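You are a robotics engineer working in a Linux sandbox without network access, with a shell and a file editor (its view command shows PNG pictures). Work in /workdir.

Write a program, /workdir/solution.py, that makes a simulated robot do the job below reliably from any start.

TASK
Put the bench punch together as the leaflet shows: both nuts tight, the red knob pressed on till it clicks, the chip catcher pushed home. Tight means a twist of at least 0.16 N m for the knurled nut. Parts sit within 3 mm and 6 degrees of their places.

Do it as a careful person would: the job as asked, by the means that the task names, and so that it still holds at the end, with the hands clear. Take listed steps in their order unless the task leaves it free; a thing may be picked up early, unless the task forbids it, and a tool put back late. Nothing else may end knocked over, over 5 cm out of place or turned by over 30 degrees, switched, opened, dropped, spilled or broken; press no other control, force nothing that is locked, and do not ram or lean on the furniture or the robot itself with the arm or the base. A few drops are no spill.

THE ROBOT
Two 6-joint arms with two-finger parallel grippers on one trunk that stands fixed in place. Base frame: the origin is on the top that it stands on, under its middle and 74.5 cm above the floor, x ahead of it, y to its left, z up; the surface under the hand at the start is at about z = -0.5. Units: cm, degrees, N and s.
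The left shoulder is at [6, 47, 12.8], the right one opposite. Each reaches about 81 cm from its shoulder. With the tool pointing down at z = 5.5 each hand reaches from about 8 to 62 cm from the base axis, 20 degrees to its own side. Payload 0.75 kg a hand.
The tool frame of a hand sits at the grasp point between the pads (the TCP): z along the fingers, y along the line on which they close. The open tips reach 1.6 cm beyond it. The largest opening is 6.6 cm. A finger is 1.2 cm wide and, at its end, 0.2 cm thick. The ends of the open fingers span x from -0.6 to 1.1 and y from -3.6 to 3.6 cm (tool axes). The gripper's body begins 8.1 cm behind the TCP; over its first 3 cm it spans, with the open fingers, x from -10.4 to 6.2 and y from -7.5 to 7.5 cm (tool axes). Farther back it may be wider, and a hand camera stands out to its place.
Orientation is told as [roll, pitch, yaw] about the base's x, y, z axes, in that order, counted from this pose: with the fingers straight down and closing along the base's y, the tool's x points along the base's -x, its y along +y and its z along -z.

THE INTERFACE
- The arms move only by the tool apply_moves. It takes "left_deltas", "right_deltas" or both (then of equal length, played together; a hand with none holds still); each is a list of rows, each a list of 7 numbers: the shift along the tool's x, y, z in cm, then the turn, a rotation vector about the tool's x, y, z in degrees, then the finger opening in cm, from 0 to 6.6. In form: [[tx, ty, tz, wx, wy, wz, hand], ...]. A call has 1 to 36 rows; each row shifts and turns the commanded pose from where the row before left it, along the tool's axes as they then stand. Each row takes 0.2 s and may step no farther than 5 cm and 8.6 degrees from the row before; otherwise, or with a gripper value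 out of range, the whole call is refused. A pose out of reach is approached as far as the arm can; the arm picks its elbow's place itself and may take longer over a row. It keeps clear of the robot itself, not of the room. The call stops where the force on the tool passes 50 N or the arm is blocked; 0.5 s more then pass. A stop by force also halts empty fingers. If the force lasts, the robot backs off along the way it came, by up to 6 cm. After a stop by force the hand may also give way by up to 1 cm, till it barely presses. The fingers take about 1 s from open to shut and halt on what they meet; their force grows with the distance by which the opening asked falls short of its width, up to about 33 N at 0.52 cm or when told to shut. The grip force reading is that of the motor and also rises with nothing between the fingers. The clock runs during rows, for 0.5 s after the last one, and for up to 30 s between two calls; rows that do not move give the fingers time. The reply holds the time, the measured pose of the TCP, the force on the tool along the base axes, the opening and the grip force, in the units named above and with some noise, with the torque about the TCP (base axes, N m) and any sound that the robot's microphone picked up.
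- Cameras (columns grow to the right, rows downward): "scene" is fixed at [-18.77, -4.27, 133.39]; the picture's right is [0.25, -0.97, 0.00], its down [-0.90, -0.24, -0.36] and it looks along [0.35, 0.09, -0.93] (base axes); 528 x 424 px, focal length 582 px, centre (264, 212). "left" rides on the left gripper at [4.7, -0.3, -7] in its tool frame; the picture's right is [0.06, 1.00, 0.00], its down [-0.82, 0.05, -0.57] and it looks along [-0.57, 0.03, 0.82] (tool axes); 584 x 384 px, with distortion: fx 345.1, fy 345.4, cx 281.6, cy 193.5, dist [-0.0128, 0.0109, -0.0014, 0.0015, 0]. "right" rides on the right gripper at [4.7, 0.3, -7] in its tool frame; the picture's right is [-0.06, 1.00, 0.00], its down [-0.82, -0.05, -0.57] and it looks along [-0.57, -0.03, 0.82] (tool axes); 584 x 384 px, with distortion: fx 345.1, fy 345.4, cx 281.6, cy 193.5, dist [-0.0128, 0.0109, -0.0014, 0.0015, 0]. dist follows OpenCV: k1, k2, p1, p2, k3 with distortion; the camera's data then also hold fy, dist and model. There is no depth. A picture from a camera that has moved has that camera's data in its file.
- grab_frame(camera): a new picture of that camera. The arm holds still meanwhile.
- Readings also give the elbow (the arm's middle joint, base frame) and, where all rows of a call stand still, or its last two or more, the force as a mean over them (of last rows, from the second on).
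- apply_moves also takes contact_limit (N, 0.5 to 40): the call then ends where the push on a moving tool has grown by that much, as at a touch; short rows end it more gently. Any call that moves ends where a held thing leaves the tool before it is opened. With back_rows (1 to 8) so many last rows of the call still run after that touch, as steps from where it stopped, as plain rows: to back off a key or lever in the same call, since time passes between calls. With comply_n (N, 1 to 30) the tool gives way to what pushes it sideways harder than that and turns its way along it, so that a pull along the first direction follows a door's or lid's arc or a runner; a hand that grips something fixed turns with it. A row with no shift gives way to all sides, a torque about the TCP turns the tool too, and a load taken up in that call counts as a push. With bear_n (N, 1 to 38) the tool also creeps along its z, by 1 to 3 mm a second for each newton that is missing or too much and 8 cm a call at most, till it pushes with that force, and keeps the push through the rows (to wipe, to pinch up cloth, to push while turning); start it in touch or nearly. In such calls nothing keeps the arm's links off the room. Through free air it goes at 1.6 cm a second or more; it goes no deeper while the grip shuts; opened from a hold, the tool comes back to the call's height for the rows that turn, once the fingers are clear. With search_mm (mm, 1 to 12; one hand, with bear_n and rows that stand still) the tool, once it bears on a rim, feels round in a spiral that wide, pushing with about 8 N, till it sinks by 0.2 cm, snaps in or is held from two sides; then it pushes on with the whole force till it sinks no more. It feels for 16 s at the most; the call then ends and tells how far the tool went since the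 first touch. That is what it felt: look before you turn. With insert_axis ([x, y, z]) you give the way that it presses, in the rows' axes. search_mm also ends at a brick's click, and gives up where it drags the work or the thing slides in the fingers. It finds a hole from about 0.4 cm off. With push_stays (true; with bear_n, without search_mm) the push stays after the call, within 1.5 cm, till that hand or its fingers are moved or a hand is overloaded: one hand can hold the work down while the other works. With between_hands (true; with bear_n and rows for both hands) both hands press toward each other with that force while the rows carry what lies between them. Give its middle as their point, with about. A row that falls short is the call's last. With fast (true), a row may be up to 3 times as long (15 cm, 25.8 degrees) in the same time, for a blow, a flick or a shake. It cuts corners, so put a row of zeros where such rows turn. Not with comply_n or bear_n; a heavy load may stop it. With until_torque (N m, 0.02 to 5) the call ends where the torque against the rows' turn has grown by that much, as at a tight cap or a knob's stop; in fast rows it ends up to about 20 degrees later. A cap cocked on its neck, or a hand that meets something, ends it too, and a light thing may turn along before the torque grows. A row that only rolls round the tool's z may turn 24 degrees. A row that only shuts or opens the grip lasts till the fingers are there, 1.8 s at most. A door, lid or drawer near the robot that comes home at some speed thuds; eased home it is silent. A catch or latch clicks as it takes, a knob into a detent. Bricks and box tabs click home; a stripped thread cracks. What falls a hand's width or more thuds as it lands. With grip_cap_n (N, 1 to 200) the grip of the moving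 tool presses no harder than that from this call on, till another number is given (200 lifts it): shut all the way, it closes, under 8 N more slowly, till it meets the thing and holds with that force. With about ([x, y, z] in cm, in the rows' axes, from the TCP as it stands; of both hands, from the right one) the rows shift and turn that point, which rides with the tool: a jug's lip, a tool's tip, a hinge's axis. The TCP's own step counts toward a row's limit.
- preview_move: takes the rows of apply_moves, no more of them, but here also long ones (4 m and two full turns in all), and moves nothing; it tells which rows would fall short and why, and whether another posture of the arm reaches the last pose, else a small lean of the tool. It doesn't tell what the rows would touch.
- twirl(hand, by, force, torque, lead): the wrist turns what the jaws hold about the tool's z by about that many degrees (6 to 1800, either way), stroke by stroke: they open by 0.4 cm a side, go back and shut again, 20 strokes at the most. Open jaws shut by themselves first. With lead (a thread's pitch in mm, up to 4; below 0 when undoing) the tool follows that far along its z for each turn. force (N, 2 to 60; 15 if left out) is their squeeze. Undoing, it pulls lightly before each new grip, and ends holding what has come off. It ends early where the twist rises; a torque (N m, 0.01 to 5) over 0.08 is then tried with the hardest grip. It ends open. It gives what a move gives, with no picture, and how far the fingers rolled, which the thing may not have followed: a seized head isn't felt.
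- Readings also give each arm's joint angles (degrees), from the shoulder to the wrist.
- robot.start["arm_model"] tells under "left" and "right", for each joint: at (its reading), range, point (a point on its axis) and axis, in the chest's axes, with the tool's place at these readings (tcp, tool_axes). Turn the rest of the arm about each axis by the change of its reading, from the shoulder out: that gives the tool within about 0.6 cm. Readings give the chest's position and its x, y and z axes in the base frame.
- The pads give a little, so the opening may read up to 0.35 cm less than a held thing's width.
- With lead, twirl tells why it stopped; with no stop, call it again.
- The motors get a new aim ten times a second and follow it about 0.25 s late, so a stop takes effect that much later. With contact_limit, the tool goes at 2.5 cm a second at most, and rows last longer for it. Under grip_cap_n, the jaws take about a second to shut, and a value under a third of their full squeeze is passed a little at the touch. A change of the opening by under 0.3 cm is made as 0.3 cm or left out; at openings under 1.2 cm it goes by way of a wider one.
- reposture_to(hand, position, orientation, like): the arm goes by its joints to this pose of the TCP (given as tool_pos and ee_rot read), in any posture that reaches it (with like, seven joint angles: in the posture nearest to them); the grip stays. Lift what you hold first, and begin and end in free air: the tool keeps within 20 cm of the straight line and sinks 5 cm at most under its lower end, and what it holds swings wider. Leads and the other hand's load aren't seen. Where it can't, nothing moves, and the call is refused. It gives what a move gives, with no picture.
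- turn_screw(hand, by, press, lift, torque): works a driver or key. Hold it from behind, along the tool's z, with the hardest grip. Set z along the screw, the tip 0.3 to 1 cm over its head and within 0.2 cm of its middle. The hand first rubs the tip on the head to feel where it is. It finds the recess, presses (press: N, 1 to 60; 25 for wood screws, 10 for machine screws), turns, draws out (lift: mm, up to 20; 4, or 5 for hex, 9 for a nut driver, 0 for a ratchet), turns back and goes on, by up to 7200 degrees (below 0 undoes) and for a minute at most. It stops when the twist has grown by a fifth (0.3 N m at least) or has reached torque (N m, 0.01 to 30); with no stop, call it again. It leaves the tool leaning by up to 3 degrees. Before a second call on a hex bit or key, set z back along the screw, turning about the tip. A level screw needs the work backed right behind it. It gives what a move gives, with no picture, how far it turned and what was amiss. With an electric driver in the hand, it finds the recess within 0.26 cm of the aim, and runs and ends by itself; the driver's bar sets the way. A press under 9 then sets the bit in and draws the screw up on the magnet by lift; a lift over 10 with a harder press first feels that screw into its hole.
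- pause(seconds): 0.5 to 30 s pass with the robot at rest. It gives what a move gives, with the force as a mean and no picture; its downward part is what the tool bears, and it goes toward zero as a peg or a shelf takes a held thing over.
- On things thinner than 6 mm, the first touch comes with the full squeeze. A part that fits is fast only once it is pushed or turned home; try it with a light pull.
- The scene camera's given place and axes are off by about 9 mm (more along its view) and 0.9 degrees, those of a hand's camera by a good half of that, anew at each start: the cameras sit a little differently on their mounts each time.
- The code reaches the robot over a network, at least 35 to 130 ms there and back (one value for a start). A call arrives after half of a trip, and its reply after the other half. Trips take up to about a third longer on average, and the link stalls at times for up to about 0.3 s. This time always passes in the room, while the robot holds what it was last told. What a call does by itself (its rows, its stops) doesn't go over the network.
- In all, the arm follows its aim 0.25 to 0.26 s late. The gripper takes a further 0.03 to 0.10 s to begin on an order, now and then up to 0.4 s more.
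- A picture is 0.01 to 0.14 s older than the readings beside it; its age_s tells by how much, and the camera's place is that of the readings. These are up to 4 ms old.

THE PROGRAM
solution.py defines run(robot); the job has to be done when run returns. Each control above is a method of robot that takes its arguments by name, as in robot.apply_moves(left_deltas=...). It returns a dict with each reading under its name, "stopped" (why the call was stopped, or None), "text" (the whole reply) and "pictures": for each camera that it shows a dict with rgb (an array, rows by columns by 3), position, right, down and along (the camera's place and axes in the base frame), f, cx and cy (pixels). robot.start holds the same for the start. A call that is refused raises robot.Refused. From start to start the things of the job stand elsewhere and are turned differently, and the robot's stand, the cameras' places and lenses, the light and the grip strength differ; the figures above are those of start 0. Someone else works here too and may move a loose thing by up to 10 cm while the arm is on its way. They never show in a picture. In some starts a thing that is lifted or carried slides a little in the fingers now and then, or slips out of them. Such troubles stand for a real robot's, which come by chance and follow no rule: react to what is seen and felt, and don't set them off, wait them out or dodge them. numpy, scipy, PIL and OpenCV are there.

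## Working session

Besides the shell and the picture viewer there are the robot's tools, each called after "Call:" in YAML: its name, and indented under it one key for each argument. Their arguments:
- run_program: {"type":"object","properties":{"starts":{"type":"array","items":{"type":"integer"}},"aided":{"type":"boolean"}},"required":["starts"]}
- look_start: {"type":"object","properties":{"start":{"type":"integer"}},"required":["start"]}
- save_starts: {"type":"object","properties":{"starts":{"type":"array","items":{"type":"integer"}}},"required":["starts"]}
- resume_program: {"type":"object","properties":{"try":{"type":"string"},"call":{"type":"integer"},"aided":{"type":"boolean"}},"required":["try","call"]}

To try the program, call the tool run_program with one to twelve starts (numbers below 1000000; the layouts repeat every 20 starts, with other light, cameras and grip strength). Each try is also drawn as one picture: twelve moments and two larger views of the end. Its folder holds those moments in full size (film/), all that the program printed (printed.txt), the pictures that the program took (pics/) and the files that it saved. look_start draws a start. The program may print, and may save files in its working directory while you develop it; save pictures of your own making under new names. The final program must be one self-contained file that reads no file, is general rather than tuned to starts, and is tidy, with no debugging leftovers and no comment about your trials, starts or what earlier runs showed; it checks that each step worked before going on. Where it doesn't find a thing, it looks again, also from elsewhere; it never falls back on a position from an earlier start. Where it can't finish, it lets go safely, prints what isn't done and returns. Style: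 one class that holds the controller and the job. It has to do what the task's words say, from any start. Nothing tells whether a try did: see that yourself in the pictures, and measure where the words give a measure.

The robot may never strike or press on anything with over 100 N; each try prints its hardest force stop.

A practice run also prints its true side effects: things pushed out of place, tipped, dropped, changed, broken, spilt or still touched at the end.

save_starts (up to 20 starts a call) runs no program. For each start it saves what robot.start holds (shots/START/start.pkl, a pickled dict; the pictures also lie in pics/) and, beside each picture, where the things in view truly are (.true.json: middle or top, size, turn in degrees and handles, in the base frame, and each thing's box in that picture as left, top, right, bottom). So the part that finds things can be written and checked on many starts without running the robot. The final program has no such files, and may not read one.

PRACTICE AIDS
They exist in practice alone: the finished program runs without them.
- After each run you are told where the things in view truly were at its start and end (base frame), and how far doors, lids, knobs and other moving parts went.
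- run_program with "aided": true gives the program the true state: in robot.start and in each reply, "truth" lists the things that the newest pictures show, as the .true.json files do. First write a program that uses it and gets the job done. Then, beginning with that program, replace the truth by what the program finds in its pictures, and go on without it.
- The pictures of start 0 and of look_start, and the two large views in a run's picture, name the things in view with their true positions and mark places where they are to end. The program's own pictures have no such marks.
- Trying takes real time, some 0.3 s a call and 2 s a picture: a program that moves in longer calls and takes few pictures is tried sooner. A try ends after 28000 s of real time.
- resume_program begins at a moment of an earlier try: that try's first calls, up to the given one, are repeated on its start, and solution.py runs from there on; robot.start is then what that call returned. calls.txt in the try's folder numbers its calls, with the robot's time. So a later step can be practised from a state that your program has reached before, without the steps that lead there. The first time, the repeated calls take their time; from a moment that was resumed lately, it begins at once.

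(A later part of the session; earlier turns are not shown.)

```bash
cd /workdir && cat build.py; ls dev; cat dev/x_full.py dev/x_short.py; cat dev/dbg.py; cat dev/v.py
```

```text
"""build.py            -> final solution.py (no debug lines)
   build.py dev [exp]  -> solution.py with logging, run() taken from dev/<exp>.py"""
import sys,glob
def text(dev):
    s=''.join(open(f).read() for f in sorted(glob.glob('/workdir/src/*.py')))
    if dev: return "import os,sys;os.environ['OPENBLAS_NUM_THREADS']='1';sys.path.insert(0,'/workdir/dev');import dbg;from dbg import log;"+s
    return ''.join(l for l in s.splitlines(True) if not l.rstrip().endswith('#dbg'))
if __name__=='__main__':
    dev=len(sys.argv)>1
    s=text(dev)
    if dev: s+='\n\n'+open('/workdir/dev/%s.py'%(sys.argv[2] if len(sys.argv)>2 else 'x_full')).read()
    compile(s,'solution.py','exec');open('/workdir/solution.py','w').write(s);print(len(s.splitlines()),'lines')
__pycache__
ba.py
ba0.py
ba1.py
ba2.py
body.py
cal0.py
dbg.py
err.py
err2.py
fake.py
fing.py
fr.py
fr2.py
fr3.py
helix.py
helix2.py
helix3.py
helix4.py
helix5.py
helix6.py
lg.sh
lib0.py
log.txt
mask.py
meas.py
meas2.py
mk_spr.py
moved.py
oh.py
ov.py
path.py
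pics.py
prev.py
rg.sh
sub.py
t.py
t_att.py
t_base.py
t_cal.py
t_cal2.py
t_calls.py
t_cat.py
t_fake.py
t_fric.py
t_gap.py
t_gat.py
t_grip.py
t_help.py
t_id.py
t_insp.py
t_j.py
t_lag.py
t_lat.py
t_mouth.py
t_near.py
t_pitch.py
t_plan.py
t_push.py
t_reach.py
t_rel.py
t_route.py
t_sag.py
t_sag2.py
t_seen.py
t_seen2.py
t_seen3.py
t_spr.py
t_spr2.py
t_spr3.py
t_stand.py
t_stiff.py
t_stiff2.py
t_sur.py
t_time.py
t_trk.py
t_trk2.py
t_x.py
v.py
x_aid.py
x_cat.py
x_data.py
x_feel.py
x_full.py
x_led.py
x_nut.py
x_one.py
x_prev.py
x_rec.py
x_res.py
x_short.py
x_sw.py
import traceback
def run(robot):
    robot=dbg.Spy(robot);A=PunchAssembler(robot);dbg._S['A']=A
    try: A.assemble()
    except Exception: log(traceback.format_exc());print('EXC')
import traceback
class Stop(BaseException): pass
def run(robot):
    robot=dbg.Spy(robot);A=PunchAssembler(robot);dbg._S['A']=A
    old=A.do_step
    def do_step(step):
        if step.number>=2: raise Stop
        old(step)
    A.do_step=do_step
    try: A.assemble()
    except Stop: A.park(*A.hands)
    except Exception: log(traceback.format_exc());print('EXC')
import os,pickle,time,numpy as np,cv2
cv2.setNumThreads(1)
_S={'A':None,'n':0}
def fmt(a):
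    if isinstance(a,(float,np.floating)): return '%.2f'%a
    if isinstance(a,np.ndarray): return '['+' '.join('%.2f'%x for x in a.ravel())+']'
    return str(a)
def log(*a):
    A=_S['A'];t=A.reply['time'] if A else 0
    line='%4d %5.0f %4.0f '%(_S['n'],t,time.process_time())+' '.join(fmt(x) for x in a)
    if _S.get('echo'): print(line)
    else: open('log.txt','a').write(line+'\n')
def state(A):
    ix=lambda t:None if t is None else [o is t for o in A.things].index(True)
    return dict(table=A.table,things=[{k:v for k,v in vars(t).items() if k not in('shape','views')} for t in A.things],
        hands=[{**{k:v for k,v in vars(h).items() if k not in('held',)},'held':ix(h.held)} for h in A.hands])
def restore(A,s):
    A.table=s['table']
    mk=type(A).__init__.__globals__['make_thing'];A.things=[mk(d['kind']) for d in s['things']];A.base=A.all_of('base')[0]
    for t,d in zip(A.things,s['things']): vars(t).update(d)
    for h,d in zip(A.hands,s['hands']):
        vars(h).update(d);h.held=None if d['held'] is None else A.things[d['held']]
def keep(A,hand,picture): pass
class Spy:
    """records every call with the controller's state before it"""
    def __init__(s,robot,first=None):
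        s.r=robot;s.start=robot.start;s.Refused=robot.Refused;s.truth={}
        s.f=open('calls.pkl','wb');pickle.dump(dict(n=0,name='start',reply=robot.start,first=first),s.f);s.last=robot.start.get('truth')
    def __getattr__(s,name):
        def call(**kw):
            st=pickle.dumps(state(_S['A'])) if _S['A'] else None
            r=getattr(s.r,name)(**kw);_S['n']+=1
            if r.get('truth'): s.last=r['truth']
            q=dict(r);q['pictures']={c:{k:v for k,v in p.items() if k!='rgb'} for c,p in (r.get('pictures') or {}).items()}
            pickle.dump(dict(n=_S['n'],name=name,kw=kw,reply=q,state=st),s.f);s.f.flush()
            extra=[l for l in r['text'].split('\n') if l.strip() and not l.startswith(('left_','right_','chest','time')) and 'joints allow' not in l]
            if name!='grab_frame' and (extra or r['stopped']): log('  >>',name,r['stopped'],' / '.join(extra)[:400])
            return r
        return call
def calls(d):
    o=[]
    with open(d+'/calls.pkl','rb') as f:
        while True:
            try:o.append(pickle.load(f))
            except Exception:return o
KIND={'bench punch base':'base','chip catcher':'catcher','guide block':'guide','press bar':'bar','die bush':'bush','punch spring':'spring','cutter pin':'pin','knurled nut':'nut','palm knob':'knob','punch parts board':'parts board','punch bar board':'bar board','punch leaflet':'leaflet'}
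def resume(robot,cls,run,n):
    """controller as it stood after call n of an earlier run"""
    C=calls('/workdir/runs/'+run);now=robot.start
    first=C[0].get('first') or C[0]['reply']
    spy=Spy(robot,first);spy.start=first;A=cls(spy)
    c=([c for c in C if c['n']==n+1] or C[-1:])[0];restore(A,pickle.loads(c['state']))
    for h,d in zip(A.hands,pickle.loads([c for c in C if c['n']==n][0]['state'])['hands']): h.aim,h.play,h.opening=d['aim'],d['play'],d['opening']
    A.take_readings([c for c in C if c['n']<=n and 'left_tool_pos' in c['reply']][-1]['reply']);_S['A']=A;_S['n']=n
    return A
def truth(A,kind):
    L=getattr(A.robot,'last',None) or [];b=[t for t in L if KIND[t['name']]=='base']
    if not b: return ''
    a=np.radians(b[0]['yaw']);R=np.array([[np.cos(a),np.sin(a),0],[-np.sin(a),np.cos(a),0],[0,0,1]]);o=np.r_[b[0]['centre'][:2],b[0]['foot_top_z'][0]]
    R=A.base.pose[:3,:3].T
    P=[(R@(t['centre']-o),(t['tilt'],t['yaw'])) for t in L if KIND[t['name']]==kind]
    return 'TRUE '+' '.join(fmt(p)+'t%d y%d'%t for p,t in P if abs(p[0])<14 and abs(p[1])<12)+' base '+fmt(o-A.base.pose[:3,3])
def trace():
    import traceback;return traceback.format_exc()
import sys,pickle,glob; sys.path.insert(0,'/workdir'); sys.path.insert(0,'/workdir/dev')
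import numpy as np, cv2
from mont import mont
from lib0 import *
np.set_printoptions(precision=3,suppress=True,linewidth=170)
def load(n,k=0):
    return pickle.load(open(sorted(glob.glob(f'/workdir/runs/{n:03d}_*/data.pkl'))[k],'rb'))
def show(ims,cols=3,scale=1.0,rot=True,out='/workdir/tmp/a.png',gamma=0.7,labels=None):
    o=[]
    for k,i in enumerate(ims):
        i=(255*(np.asarray(i)/255.)**gamma).astype(np.uint8)
        if rot: i=np.ascontiguousarray(i[::-1,::-1])
        if labels is not None: cv2.putText(i,str(labels[k]),(2,14),0,0.5,(255,255,0),1)
        o.append(i)
    mont(o,out,cols,scale)
def src():
    import build
    t=build.text(True);open('/workdir/tmp/built.py','w').write(t);g={}
    exec(compile(t,'/workdir/tmp/built.py','exec'),g)
    return {k:v for k,v in g.items() if not k.startswith('__')}
def draw(view,pix,box=None,zoom=2,colors=((255,0,0),(0,255,0),(0,255,255),(255,0,255),(255,255,0))):
    im=np.clip(view.rgb,0,255).astype(np.uint8)
    if box is not None:
        x0,y0,w,h=[int(b) for b in box]
        im=cv2.copyMakeBorder(im,1000,1000,1000,1000,cv2.BORDER_CONSTANT)[y0+1000:y0+1000+h,x0+1000:x0+1000+w]
    else: x0=y0=0
    im=cv2.resize(im,None,fx=zoom,fy=zoom,interpolation=cv2.INTER_CUBIC)
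    for k,P in enumerate(pix):
        for u,v in P:
            u=int(round((u-x0+.5)*zoom-.5));v=int(round((v-y0+.5)*zoom-.5))
            if 0<=u<im.shape[1] and 0<=v<im.shape[0]: im[v:v+1+(zoom>=2),u:u+1+(zoom>=2)]=colors[k%len(colors)]
    return im
class Still:
    Refused=ValueError
    def __init__(s,start): s.start=start
def at(run,n,G):
    """controller as it stood before call n"""
    import dbg
    C=dbg.calls('/workdir/runs/'+run);first=C[0].get('first') or C[0]['reply']
    A=G['PunchAssembler'](Still(first));c=[c for c in C if c['n']==n][0];dbg.restore(A,pickle.loads(c['state']));dbg._S['echo']=True
    return A,c,C
def replay(run,G,upto=None):
    """controller (state at the end or before call upto) and all hand views of a run; view.n = call number"""
    import dbg,os
    C=dbg.calls('/workdir/runs/'+run);first=C[0].get('first') or C[0]['reply']
    A=G['PunchAssembler'](Still(first));dbg._S['echo']=True
    c=[c for c in C if c.get('state') and (upto is None or c['n']<=upto)][-1];dbg.restore(A,pickle.loads(c['state']))
    files=[f for f in sorted(glob.glob(f'/workdir/runs/{run}/pics/*.png'),key=lambda f:int(os.path.basename(f).split('_')[0])) if not os.path.basename(f).startswith('000_')]
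    grabs=[c for c in C if c['name']=='grab_frame'];files=files[len(files)-len(grabs):] if C[0].get('first') else files
    class V(dict):
        def __missing__(s,n):
            c,f=s.idx[n];cam=c['kw']['camera'];p=dict(c['reply']['pictures'][cam]);p['rgb']=cv2.imread(f)[:,:,::-1]
            v=G['make_view'](p);v.n=n;v.file=f;v.picture=p;v.hand=None;v.load=None;v.fixed=np.linalg.inv(G['camera_pose'](p))
            if cam!='scene':
                S=pickle.loads(c['state']);st=S['hands'][cam=='right'];h=A.hands[cam=='right']
                v.hand,v.read,v.width=h,G['inverse'](h.chain,G['camera_pose'](p)@h.told_mount),st['width']
                v.load=None if st['held'] is None else (G['make_thing'](S['things'][st['held']]['kind']),st['grip'])
                G['mask_fingers'](v,h.finger_mount,st['width'])
            s[n]=v;return v
    views=V();views.idx={c['n']:(c,f) for c,f in zip(grabs,files)}
    return A,views,C
def closeups(run):
    """[(kind, seed point, [call numbers of views])] and the survey's call numbers"""
    import dbg
    C=dbg.calls('/workdir/runs/'+run);g=[c['n'] for c in C if c['name']=='grab_frame' and c['kw']['camera']!='scene']
    sc=[c['n'] for c in C if c['name']=='grab_frame' and c['kw']['camera']=='scene'][-1];out=[]
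    for l in open(f'/workdir/runs/{run}/log.txt'):
        w=l.replace('[','').replace(']','').split()
        if len(w)>6 and w[3]=='VIEW' and int(w[5]): out.append((w[4],np.array(w[6:9],float),[n for n in g if n<=int(w[0])][-int(w[5]):]))
    return out,[n for n in g if n<sc],sc
def crop(A,G,v,p,pix=(),size=5.5,out=200):
    q=G['apply'](A.camera(v),p);c=G['project'](v,q);w=int(size*345/q[2]);return cv2.resize(draw(v,pix,(c[0]-w/2,c[1]-w/2,w,w),out/w),(out,out),interpolation=cv2.INTER_NEAREST)
```

View /workdir/runs/049_start117/film.png

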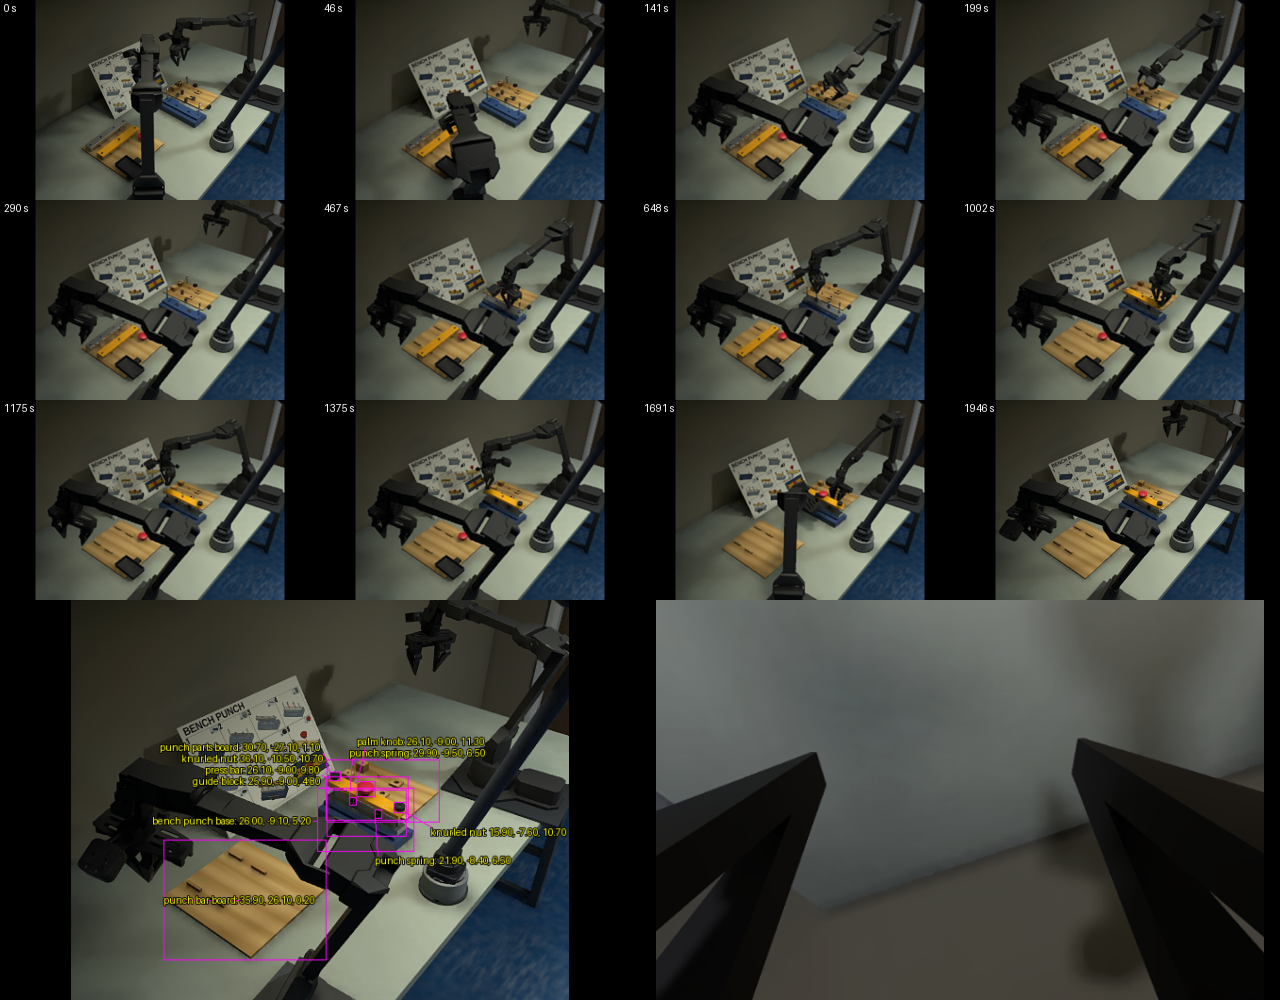

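```bash
cd /workdir && python3 build.py dev x_full
```

```text
1960 lines
```

Call:
run_program:
  starts: [108,117]
  aided: true

```text
start 108: the program ran to its end; ended at 1775 s after 908 calls; force stops 0; side effects: none; picture: runs/050_start108/film.png
truly, at the start (base frame, cm): bench punch base middle [22.8, -3.9, 5.3], turned 36.0 degrees; chip catcher middle [19.4, 30.6, 1.0], turned -149.0 degrees; guide block middle [39.8, 30.2, 1.8], turned -107.0 degrees; press bar middle [30.3, 23.1, 2.2], turned -97.0 degrees; die bush middle [16.0, -24.1, 1.0], turned -97.0 degrees; punch spring middle [25.7, -24.9, 1.3], turned -97.0 degrees; cutter pin middle [24.3, -21.1, 2.5], turned 31.0 degrees; die bush middle [19.8, -35.3, 1.0], turned -160.0 degrees; punch spring middle [27.6, -29.3, 1.3], turned -79.0 degrees; cutter pin middle [29.5, -39.6, 1.7], turned -14.0 degrees; knurled nut middle [12.1, -20.0, 0.8], turned -46.0 degrees; knurled nut middle [8.9, -31.3, 0.8], turned 24.0 degrees; palm knob middle [17.1, 14.3, 1.5], turned 58.0 degrees; punch parts board middle [21.8, -28.0, 1.1], turned -97.0 degrees; punch leaflet middle [49.5, -6.6, 12.6], turned -97.0 degrees; punch bar board middle [28.1, 23.3, 0.2], turned -97.0 degrees
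truly, at the end (base frame, cm): bench punch base middle [22.8, -4.0, 5.3], turned 37.0 degrees; chip catcher middle [24.2, -5.8, 1.0], turned 37.0 degrees; guide block middle [22.8, -4.1, 4.8], turned 37.0 degrees; press bar middle [22.8, -4.1, 9.8], turned -143.0 degrees; die bush middle [19.5, -6.4, 2.8], turned 0.0 degrees; punch spring middle [19.7, -6.4, 6.5], turned -121.0 degrees; cutter pin middle [19.6, -6.5, 6.4], turned 40.0 degrees; die bush middle [25.9, -1.6, 2.8], turned -75.0 degrees; punch spring middle [25.9, -1.7, 6.5], turned -11.0 degrees; cutter pin middle [26.0, -1.7, 6.4], turned 75.0 degrees; knurled nut middle [14.6, -10.1, 10.8], turned -35.0 degrees; knurled nut middle [31.0, 2.1, 10.8], turned 13.0 degrees; palm knob middle [22.8, -4.1, 11.4], turned 66.0 degrees; punch parts board middle [21.8, -28.0, 1.1], turned -97.0 degrees; punch bar board middle [28.1, 23.3, 0.2], turned -97.0 degrees
The bench punch is together.

start 117: the program ran to its end; ended at 1782 s after 850 calls; force stops 0; side effects: none; picture: runs/050_start117/film.png
truly, at the start (base frame, cm): bench punch base middle [26.0, -9.0, 5.2], turned -8.0 degrees; chip catcher middle [24.9, 33.6, 1.0], turned -7.0 degrees; guide block middle [45.7, 25.4, 2.0], turned -94.0 degrees; press bar middle [38.1, 25.9, 2.1], turned -94.0 degrees; die bush middle [26.4, -22.1, 1.0], turned -166.0 degrees; punch spring middle [34.5, -23.8, 1.3], turned -96.0 degrees; cutter pin middle [37.7, -34.8, 2.4], turned 127.0 degrees; die bush middle [35.4, -20.3, 0.9], turned 128.0 degrees; punch spring middle [29.2, -18.5, 1.3], turned -39.0 degrees; cutter pin middle [38.7, -27.8, 2.4], turned -150.0 degrees; knurled nut middle [32.1, -34.8, 0.8], turned 147.0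 degrees; knurled nut middle [16.4, -20.7, 0.5], turned 84.0 degrees; palm knob middle [31.0, 17.8, 1.4], turned 8.0 degrees; punch parts board middle [30.7, -27.0, 1.1], turned -96.0 degrees; punch bar board middle [35.9, 26.1, 0.2], turned -94.0 degrees; punch leaflet middle [58.8, -7.9, 12.5], turned -96.0 degrees
truly, at the end (base frame, cm): bench punch base middle [26.0, -9.2, 5.2], turned -9.0 degrees; chip catcher middle [25.6, -11.5, 0.8], turned -9.0 degrees; guide block middle [25.9, -9.1, 4.8], turned 171.0 degrees; press bar middle [26.0, -9.3, 9.8], turned 171.0 degrees; punch spring middle [29.8, -9.7, 6.5], turned -90.0 degrees; cutter pin middle [29.9, -9.7, 6.4], turned 162.0 degrees; die bush middle [29.9, -9.8, 2.7], turned 163.0 degrees; punch spring middle [22.0, -8.5, 6.5], turned -17.0 degrees; knurled nut middle [36.0, -10.8, 10.7], turned 173.0 degrees; knurled nut middle [15.9, -7.6, 10.7], turned 168.0 degrees; palm knob middle [26.0, -9.3, 11.3], turned -15.0 degrees; punch parts board middle [30.5, -25.5, 1.1], turned -100.0 degrees; punch bar board middle [35.9, 26.1, 0.2], turned -94.0 degrees
The bench punch is together.
```

```bash
cd /workdir && head -c 300 solution.py | head -2; grep -v "^ *[0-9]* *[0-9]* *[0-9]*   " runs/050_start108/log.txt | cut -c1-200 | head -70; echo ======; grep "TROUBLE\|>>" runs/050_start117/log.txt | cut -c1-220 | head -30
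```

```text
import os,sys;os.environ['OPENBLAS_NUM_THREADS']='1';sys.path.insert(0,'/workdir/dev');import dbg;from dbg import log;"""Puts the bench punch together with two soft-jointed arms and their hand cameras.

 529  1096  100 inspect nut 2 nut 0.93 18.07 tilt 1.01 [9.08 -31.29 0.14] [0.02 -0.05 0.06]
 532  1101  102 plan nut 2.39 r3:1.5 r2:2.2 [30.94 2.17]
 734  1477  107 confirm nut 0.93 17.99 0.05 [0.04 -0.02 0.01 0.17 0.33 -0.00] TRUE [-10.22 0.02 11.50]t0 y-35 [10.22 -0.02 11.50]t0 y13 base [-0.01 -0.02 0.04]
 734  1477  107 DONE 9 nut
 741  1497  108 inspect knob 3 knob 0.59 17.24 tilt 0.42 [17.05 14.42 0.10] [-0.06 -0.04 -0.08]
 742  1503  110 plan knob 0.51 l10:1.6 l9:0.2 [22.85 -4.10]
 777  1572  113 confirm knob 0.72 18.63 0.11 [-0.10 -0.00 0.01 0.04 -0.34 0.00] TRUE [-0.06 -0.08 12.10]t0 y66 base [-0.00 -0.15 0.04]
 777  1572  113 DONE 10 knob
 781  1581  114 inspect catcher 2 catcher 0.59 39.45 tilt 0.79 [19.40 30.72 0.10] [-0.01 0.05 0.03]
 826  1585  116 plan catcher 6.70 l0:1.5 l0:1.8 r9:1.8 r9:2.9 [13.00 2.75]
 846  1635  117 inspect catcher 2 catcher 0.68 72.05 tilt 1.78 [13.01 6.16 -0.74] [0.18 -0.04 0.07]
 848  1641  119 plan catcher 2.23 r18:2.4 r19:1.1 [28.04 -10.84]
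 907  1766  123 confirm catcher 0.73 45.17 0.13 [-0.01 0.04 0.12 -0.02 0.05 -0.19] TRUE [0.05 -2.28 1.70]t1 y37 base [-0.04 -0.07 0.04]
 907  1766  123 DONE 11 catcher
======
  14    29    5   >> preview_move None every row is in reach
 157   341   59   >> preview_move None every row is in reach
 218   470   67   >> apply_moves None the right tool went since the first touch: [-0.14, -0.31, -0.38]
 219   486   67   >> apply_moves stopped in row 3 (right hand): the force on the tool changed by as much as was asked; the commanded pose now lies on the row's line, as far along as the tool got stopped in row 3 (right h
 325   706   82   >> preview_move None every row is in reach
 330   722   84   >> preview_move None every row is in reach
 336   739   86   >> preview_move None every row is in reach
 337   739   86   >> preview_move None every row is in reach
 338   739   86   >> preview_move None every row is in reach
 339   739   86   >> preview_move None every row is in reach
 340   739   86   >> preview_move None every row is in reach
 341   739   86   >> preview_move None every row is in reach
 342   739   86   >> preview_move None every row is in reach
 343   739   87   >> preview_move None every row is in reach
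 344   739   87   >> preview_move None every row is in reach
 345   739   87   >> preview_move None every row is in reach
 346   739   87   >> preview_move None every row is in reach
 457  1000   93   >> apply_moves stopped in row 4 (right hand): the torque grew by the amount asked; the commanded pose is now the measured one stopped in row 4 (right hand): the torque grew by the amount asked; the comm
 479  1026   93   >> apply_moves stopped in row 3 (right hand): the torque grew by the amount asked; the commanded pose is now the measured one stopped in row 3 (right hand): the torque grew by the amount asked; the comm
 493  1040   93   >> preview_move None every row is in reach
 603  1284   99   >> apply_moves stopped in row 4 (right hand): the torque grew by the amount asked; the commanded pose is now the measured one stopped in row 4 (right hand): the torque grew by the amount asked; the comm
 625  1311  100   >> apply_moves stopped in row 2 (right hand): the torque grew by the amount asked; the commanded pose is now the measured one stopped in row 2 (right hand): the torque grew by the amount asked; the comm
 682  1424  107   >> apply_moves None heard: snap
 696  1459  112   >> preview_move None every row is in reach
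 697  1459  112   >> preview_move None every row is in reach
 698  1459  112   >> preview_move None every row is in reach
 699  1459  112   >> preview_move None every row is in reach
 729  1527  115 TROUBLE 11 there is no room for the hand at the catcher
 730  1527  116   >> preview_move None every row is in reach
 731  1527  116   >> preview_move None every row is in reach
```

```bash
cd /workdir && ls runs/049_start108/pics/*.png | wc -l; ls runs/049_start108/pics/*.png | xargs -n1 basename | sed 's/.png//;s/_left/L/;s/_right/R/' | tr '\n' ' '; echo; cat runs/049_start108/pics/061_right.json; cat dev/t_gat.py; cat src/b_edges.py | sed -n 1,245p
```

```text
265
000L 000R 000_scene 004L 006L 010L 012L 015L 018L 020L 023L 025L 027L 030L 032L 034L 037L 039L 044R 046R 049R 051R 054R 056R 059R 061R 064R 066R 068R 071R 073R 076R 078R 081R 083R 087R 096R 098R 105R 110R 112R 115R 117R 122R 124R 126R 129R 131R 133R 135R 137R 140R 143R 145R 149R 157R 160R 162R 164R 167R 169R 171R 176L 178L 180L 182L 184L 187L 189L 193L 195L 197L 199L 202R 205R 207R 209R 211R 213R 215R 217R 220R 222R 224R 228L 230L 232L 234L 236L 238L 240L 242L 245L 247L 249L 252R 254R 256R 259R 261R 263R 265R 267R 269R 271R 273R 276R 278R 280R 282R 284R 286R 288R 291R 293R 296L 298L 300L 302L 304L 307L 309L 311L 313L 315L 317L 321R 324R 326R 328R 330R 333R 335R 338R 340R 342R 344R 348L 350L 352L 354L 356L 358L 360L 362L 364L 366L 369L 372R 374R 376R 378R 380R 382R 384R 386R 389R 391R 393R 395R 397R 399R 401R 403R 406R 408R 410R 412R 415L 417L 419L 421L 423L 425L 427L 430L 432L 434L 436L 440R 442R 444R 446R 448R 451R 453R 457R 459R 461R 463R 466L 468L 470L 472L 474L 476L 478L 480L 483L 485L 487L 490R 492R 494R 496R 498R 500R 502R 504R 506R 508R 511R 513R 515R 517R 519R 521R 523R 525R 527R 529R 533L 535L 537L 539L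 541L 543L 545L 547L 549L 551L 553L 557R 559R 561R 563R 566R 569R 571R 574R 576R 578R 580R 583L 585L 587L 589L 591L 593L 595L 598L 600L 602L 604L 607R 609R 611R 613R 615R 617R 619R 621R 623R 625R 627R 
{"position": [40.13, -17.72, 25.45], "right": [0.221, -0.9464, -0.2356], "down": [-0.8799, -0.2977, 0.3704], "along": [-0.4206, 0.1254, -0.8985], "f": 345.1, "cx": 281.6, "cy": 193.5, "fy": 345.4, "dist": [-0.0128, 0.0109, -0.0014, 0.0015, 0], "model": "radial", "age_s": 0.043}from v import *
import dbg,time,json
G=src();globals().update(G);ims=[]
for k in map(int,sys.argv[1:]):
    run='011_start%d'%k;A,V,C=replay(run,G);cl,sv,sc=closeups(run);views=[V[n] for n in sv[6:15]+sv[21:]]
    true=[(t.kind,t.pose[:2,3]) for t in A.things if t.kind in ROUND and t.pose is not None]
    dbg.restore(A,pickle.load(open(f'/workdir/tmp/sur{k}.pkl','rb')));dbg._S['echo']=False
    A.find_leaflet([V[n] for n in sv[:6]])
    for t in A.all_of(*FLAT):
        if t.pose is None: A.find_flat(t,views)
    t0=time.time();A.gather(views);out=[]
    for t in A.all_of(*ROUND):
        d,kind=min((norm(p-middle_of(t)[:2]),kk) for kk,p in true)
        out.append('%s%.0f/t%.0f%s'%(t.kind,t.merit,angle_between(t.pose[:3,2],EZ),'' if (d<2 and kind==t.kind) else '(%s %.0f)'%(kind,d)))
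    print(k,'%.0fs'%(time.time()-t0),' '.join(sorted(out)))
    pickle.dump(dbg.state(A),open(f'/workdir/tmp/all{k}.pkl','wb'))


# ---------------------------------------------------------------------------- shapes and their edges

def make_shape(boxes=(), rods=(), rings=(), lines=(), spacing=0.3):
    """A rigid thing made of boxes (x0, x1, y0, y1, z0, z1) and upright rods (x, y, r, z0, z1).

    rings (x, y, r, z) and lines (from, to) are further edges, such as the mouths of holes.
    """
    boxes, rods = np.reshape(boxes, (-1, 3, 2)).astype(float), np.reshape(rods, (-1, 5)).astype(float)
    shape = Record(boxes=boxes, rods=rods, spacing=spacing)
    points, tangents = [], []

    def along(a, b):
        count = max(2, int(norm(b - a) / spacing))
        return a + np.outer((np.arange(count) + 0.5) / count, b - a)

    for box, axis, i, j in itertools.product(boxes, range(3), (0, 1), (0, 1)):
        u, v = (axis + 1) % 3, (axis + 2) % 3
        ends = np.zeros((2, 3))
        ends[:, axis], ends[:, u], ends[:, v] = box[axis], box[u, i], box[v, j]
        edge = along(*ends)
        filled = sum(distance_to(shape, edge + a * np.eye(3)[u] + b * np.eye(3)[v]) < 0
                     for a in (-0.02, 0.02) for b in (-0.02, 0.02))
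        points.append(edge[filled % 2 == 1])
        tangents.append(np.tile(np.eye(3)[axis], (len(points[-1]), 1)))
    for a, b in np.reshape(lines, (-1, 2, 3)).astype(float):
        points.append(along(a, b))
        tangents.append(np.tile(unit(b - a), (len(points[-1]), 1)))
    for x, y, radius, z in [*rings, *((*rod[:3], z) for rod in rods for z in rod[3:])]:
        angles = np.linspace(0, 2 * np.pi, max(20, int(2 * np.pi * radius / spacing)), endpoint=False)
        outward = np.c_[np.cos(angles), np.sin(angles), 0 * angles]
        points.append([x, y, z] + radius * outward)
        tangents.append(np.cross(EZ, outward))
    shape.points, shape.tangents = np.vstack(points), np.vstack(tangents)
    shape.low, shape.high = shape.points.min(0), shape.points.max(0)
    shape.middle = (shape.low + shape.high) / 2
    return shape


def distance_to(shape, points):
    """Signed distance from points in the shape's own frame to its surface."""
    nearest = np.full(len(points), np.inf)
    excesses = [np.maximum(box[:, 0] - points, points - box[:, 1]) for box in shape.boxes]
    excesses += [np.c_[np.hypot(points[:, 0] - x, points[:, 1] - y) - radius,
                       np.maximum(z0 - points[:, 2], points[:, 2] - z1)] for x, y, radius, z0, z1 in shape.rods]
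    for excess in excesses:
        nearest = np.minimum(nearest, norm(np.maximum(excess, 0), axis=1) + np.minimum(excess.max(1), 0))
    return nearest


def hidden_by(shape, points, eye, margin):
    """Which of the points the shape, grown by margin, hides from the eye (all in the shape's frame)."""
    rays = eye - points
    rays[np.abs(rays) < 1e-9] = 1e-9
    hidden = np.zeros(len(points), bool)
    for box in shape.boxes:
        a, b = (box[:, 0] - margin - points) / rays, (box[:, 1] + margin - points) / rays
        hidden |= np.maximum(np.minimum(a, b).max(1), 0) < np.minimum(np.maximum(a, b).min(1), 1)
    for x, y, radius, z0, z1 in shape.rods:
        offset, square = points[:, :2] - [x, y], (rays[:, :2] ** 2).sum(1)
        middle = -(offset * rays[:, :2]).sum(1) / square
        half = np.sqrt(np.maximum(middle ** 2 - ((offset ** 2).sum(1) - (radius + margin) ** 2) / square, 0))
        a, b = (z0 - margin - points[:, 2]) / rays[:, 2], (z1 + margin - points[:, 2]) / rays[:, 2]
        hidden |= (np.maximum(np.maximum(np.minimum(a, b), middle - half), 0)
                   < np.minimum(np.minimum(np.maximum(a, b), middle + half), 1))
    return hidden


def outline(shape, eye):
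    """Points and tangents of the edges that a shape shows to an eye given in its own frame."""
    points, tangents = [shape.points], [shape.tangents]
    for x, y, radius, z0, z1 in shape.rods:
        offset = eye[:2] - [x, y]
        if norm(offset) > 1.5 * radius:
            count = max(2, int((z1 - z0) / shape.spacing))
            heights = z0 + (np.arange(count) + 0.5) / count * (z1 - z0)
            for side in (-1, 1):
                angle = np.arctan2(offset[1], offset[0]) + side * np.arccos(radius / norm(offset))
                points.append([x + radius * np.cos(angle), y + radius * np.sin(angle), 0] + np.outer(heights, EZ))
                tangents.append(np.tile(EZ, (count, 1)))
    points, tangents = np.vstack(points), np.vstack(tangents)
    seen = ~hidden_by(shape, points, eye, -0.015)
    return points[seen], tangents[seen]


# ---------------------------------------------------------------------------- fitting shapes to pictures

def make_view(picture):
    """An undistorted picture, with its tones in linear light: brightness and two colour differences."""
    lens = np.array([[picture["f"], 0, picture["cx"] - 0.5],
                     [0, picture.get("fy", picture["f"]), picture["cy"] - 0.5], [0, 0, 1]])
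    rgb = np.asarray(picture["rgb"], np.float32)
    if "dist" in picture:
        maps = cv2.initUndistortRectifyMap(lens, np.asarray(picture["dist"], float), None, lens,
                                           rgb.shape[1::-1], cv2.CV_32FC1)
        rgb = np.clip(cv2.remap(rgb, *maps, cv2.INTER_CUBIC, borderMode=cv2.BORDER_REPLICATE), 0, 255)
    red, green, blue = cv2.split(cv2.GaussianBlur(rgb ** 2, (0, 0), 0.7))
    tones = cv2.merge([(red + 2 * green + blue) / 4, 1.2 * (red - blue), 1.2 * (green - (red + blue) / 2)])
    return Record(rgb=np.uint8(rgb), tones=tones, lens=lens, free=np.ones(rgb.shape[:2], np.uint8),
                  blockers=[], fields={})


def as_contrast(change, brightness):
    """A change of tone scaled so that edges in the shade count as much as those in the light."""
    level = np.sqrt(brightness + 25)
    return change / (2 * level * (level + 60))


def camera_pose(picture):
    axes = np.c_[picture["right"], picture["down"], picture["along"]]
    return frame(Rotation.from_matrix(axes).as_matrix(), picture["position"])


def project(view, points):
    return points[..., :2] / np.maximum(points[..., 2:], 0.1) * view.lens.diagonal()[:2] + view.lens[:2, 2]


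def sample(image, pixels, border=cv2.BORDER_REPLICATE):
    pixels = np.asarray(pixels, np.float32)
    values = cv2.remap(image, pixels.reshape(len(pixels), -1, 2), None, cv2.INTER_LINEAR, borderMode=border)
    return values.reshape(pixels.shape[:-1] + image.shape[2:])


def in_sight(view, points, own=None):
    """Which points (camera frame) lie in the picture, hidden neither by the fingers nor by a known thing."""
    seen = points[:, 2] > 2
    if seen.any():
        seen &= sample(view.free, project(view, points), cv2.BORDER_CONSTANT) > 0
    for thing, thing_from_camera in view.blockers:
        if thing is not own and seen.any():
            seen[seen] = ~hidden_by(thing.shape, apply(thing_from_camera, points[seen]), thing_from_camera[:3, 3], 0.03)
    return seen


def visible_edges(view, thing, camera_from_thing):
    """Edge points of a thing that a view should show: (own frame, pixels, normals in the picture)."""
    points, tangents = outline(thing.shape, inv(camera_from_thing)[:3, 3])
    local = apply(camera_from_thing, points)
    seen = in_sight(view, local, thing)
    points, local = points[seen], local[seen]
    pixels = project(view, local)
    run = unit(project(view, local + 0.01 * tangents[seen] @ camera_from_thing[:3, :3].T) - pixels)
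    return points, pixels, run[:, ::-1] * [-1, 1]


def edge_strength(view, pixels, normals, reach):
    """Change of tone and brightness at each edge point, every half pixel from -reach to reach along its normal."""
    offsets = np.arange(-reach - 0.5, reach + 0.75, 0.5)
    spots = pixels[:, None] + offsets[:, None] * normals[:, None]
    run = (normals[:, ::-1] * [1, -1])[:, None]
    profile = sum(sample(view.tones, spots + side * run) for side in (-1.2, 0, 1.2)) / 3
    return offsets[1:-1], norm(profile[:, 2:] - profile[:, :-2], axis=2), profile[:, 2:-2, 0]


def nearest_edges(view, pixels, normals, reach):
    """For each edge point, how far along its normal the likeliest real edge lies, and a weight for it."""
    offsets, strength, brightness = edge_strength(view, pixels, normals, reach)
    left, middle, right = strength[:, :-2], strength[:, 1:-1], strength[:, 2:]
    contrast = np.minimum(as_contrast(middle, brightness), 0.15)
    merit = np.where((middle >= left) & (middle > right) & (contrast > 0.012), np.sqrt(contrast), 0)
    best = np.arange(len(pixels)), np.argmax(merit * np.exp(-(offsets[1:-1] / reach) ** 2), axis=1)
    bend = np.minimum(left[best] - 2 * middle[best] + right[best], -1e-6)
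    found = offsets[1:-1][best[1]] + np.clip(0.25 * (left[best] - right[best]) / bend, -0.25, 0.25)
    return found, np.minimum(merit[best] ** 2 / 0.05, 1)


def fit_pose(pose, sightings, spread, reaches=(8, 5, 3, 2, 2), prior=None):
    """Adjust a pose until model edges lie on the edges in the pictures.

    A sighting (view, thing, before, after) has the thing at before @ pose @ after in the view's camera frame.
    spread is how far (cm, degrees, along the pose's own axes) the result may plausibly lie from prior.
    Returns the pose, the share of edge points that met an edge, their number, and the covariance.
    """
    prior = pose if prior is None else prior
    stiffness = np.diag(1 / np.asarray(spread, float) ** 2)
    result = Record(pose=pose, share=0.0, count=0, covariance=inv(stiffness))
    for reach in reaches:
        slopes, gaps, weights = [], [], []
        for view, thing, before, after in sightings:
            mount = before @ pose
            points, pixels, normals = visible_edges(view, thing, mount @ after)
            if len(points):
                points = apply(after, points)
                local = apply(mount, points)
                pull = normals * view.lens.diagonal()[:2] / local[:, 2:]
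                pull = np.c_[pull, -(pull * local[:, :2]).sum(1) / local[:, 2]] @ mount[:3, :3]
                gap, weight = nearest_edges(view, pixels, normals, reach)
                slopes.append(np.c_[pull, np.cross(points, pull) * DEG])
                gaps.append(gap)
                weights.append(weight)
        if not gaps:
            break
        slopes, gaps, weights = np.vstack(slopes), np.hstack(gaps), np.hstack(weights)
        strayed, step, noise = to_twist(inv(prior) @ pose), np.zeros(6), max(1.0, reach / 3)
        for scale in np.maximum(np.array([1, 0.5, 0.3, 0.2, 0.2]) * reach, 0.5):
            trust = weights / (1 + ((gaps - slopes @ step) / scale) ** 2) ** 2 / noise ** 2
            normal = slopes.T @ (slopes * trust[:, None]) + stiffness
            step = np.linalg.solve(normal, slopes.T @ (trust * gaps) - stiffness @ strayed)
        pose = pose @ from_twist(step)
        met = np.sqrt(weights) * (np.abs(gaps - slopes @ step) < 1.0)
        result = Record(pose=pose, share=met.mean(), count=met.sum(), covariance=inv(normal))
    return result


def edge_field(view, blur):
    """Thin edges as vectors at twice their angle, smeared out by blur pixels, for coarse matching."""
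    if not view.fields:
        gx, gy = (cv2.Scharr(view.tones, -1, i, 1 - i, scale=1 / 32) for i in (1, 0))
        doubled = np.dstack([(gx * gx - gy * gy).sum(2), 2 * (gx * gy).sum(2)])
        strength = as_contrast(np.sqrt(norm(doubled, axis=2)), view.tones[..., 0])
        angle = np.arctan2(doubled[..., 1], doubled[..., 0]) / 2
        grid, across = np.dstack(np.indices(angle.shape)[::-1]), np.dstack([np.cos(angle), np.sin(angle)])
        near = np.maximum(*(sample(strength, grid + side * across) for side in (-1, 1)))
        far = np.minimum(*(sample(strength, grid + side * across) for side in (-3, 3)))
        crest = (strength >= near) * np.sqrt(np.clip((strength - far - 0.008) / 0.04, 0, 1))
        view.fields[0] = np.int8(100 * unit(doubled) * (crest * view.free)[..., None])
    if blur not in view.fields:
        smeared = cv2.GaussianBlur(np.float32(view.fields[0]), (0, 0), blur) * blur * 2.5
        view.fields[blur] = np.int16(np.dstack([smeared * view.free[..., None], view.free]))
    return view.fields[blur]


def match_shifts(view, points, tangents, offsets, blur):
    """How well edge points (camera frame) meet the picture's edges at each offset: (sum of fits, points in sight)."""
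    field, sums, counts = edge_field(view, blur), [], []
    (fx, _, cx), (_, fy, cy), _ = view.lens.tolist()
    points, (tx, ty, tz) = np.float32(points), np.float32(tangents).T
    for batch in np.array_split(np.float32(offsets), 1 + len(offsets) // 500):
        x, y, z = (batch[:, i, None] + points[:, i] for i in range(3))
        x, y = x / np.maximum(z, 0.01), y / np.maximum(z, 0.01)
        columns, rows, du, dv = x * fx + cx, y * fy + cy, tx - tz * x, ty - tz * y
        found = cv2.remap(field, columns, rows, cv2.INTER_NEAREST)
        fits = (found[..., 0] * (dv * dv - du * du) - found[..., 1] * 2 * du * dv) / (du * du + dv * dv + 1e-9)
        sums.append(np.minimum(fits / 100, 1).sum(1))
        counts.append(found[..., 2].sum(1))
    return np.hstack(sums), np.hstack(counts)


def lattice(xs, ys, zs=(0,)):
    return np.stack(np.meshgrid(xs, ys, zs, indexing="ij"), -1).reshape(-1, 3).astype(float)


def span(limit, step):
    return np.arange(-round(limit / step), round(limit / step) + 1) * step
```

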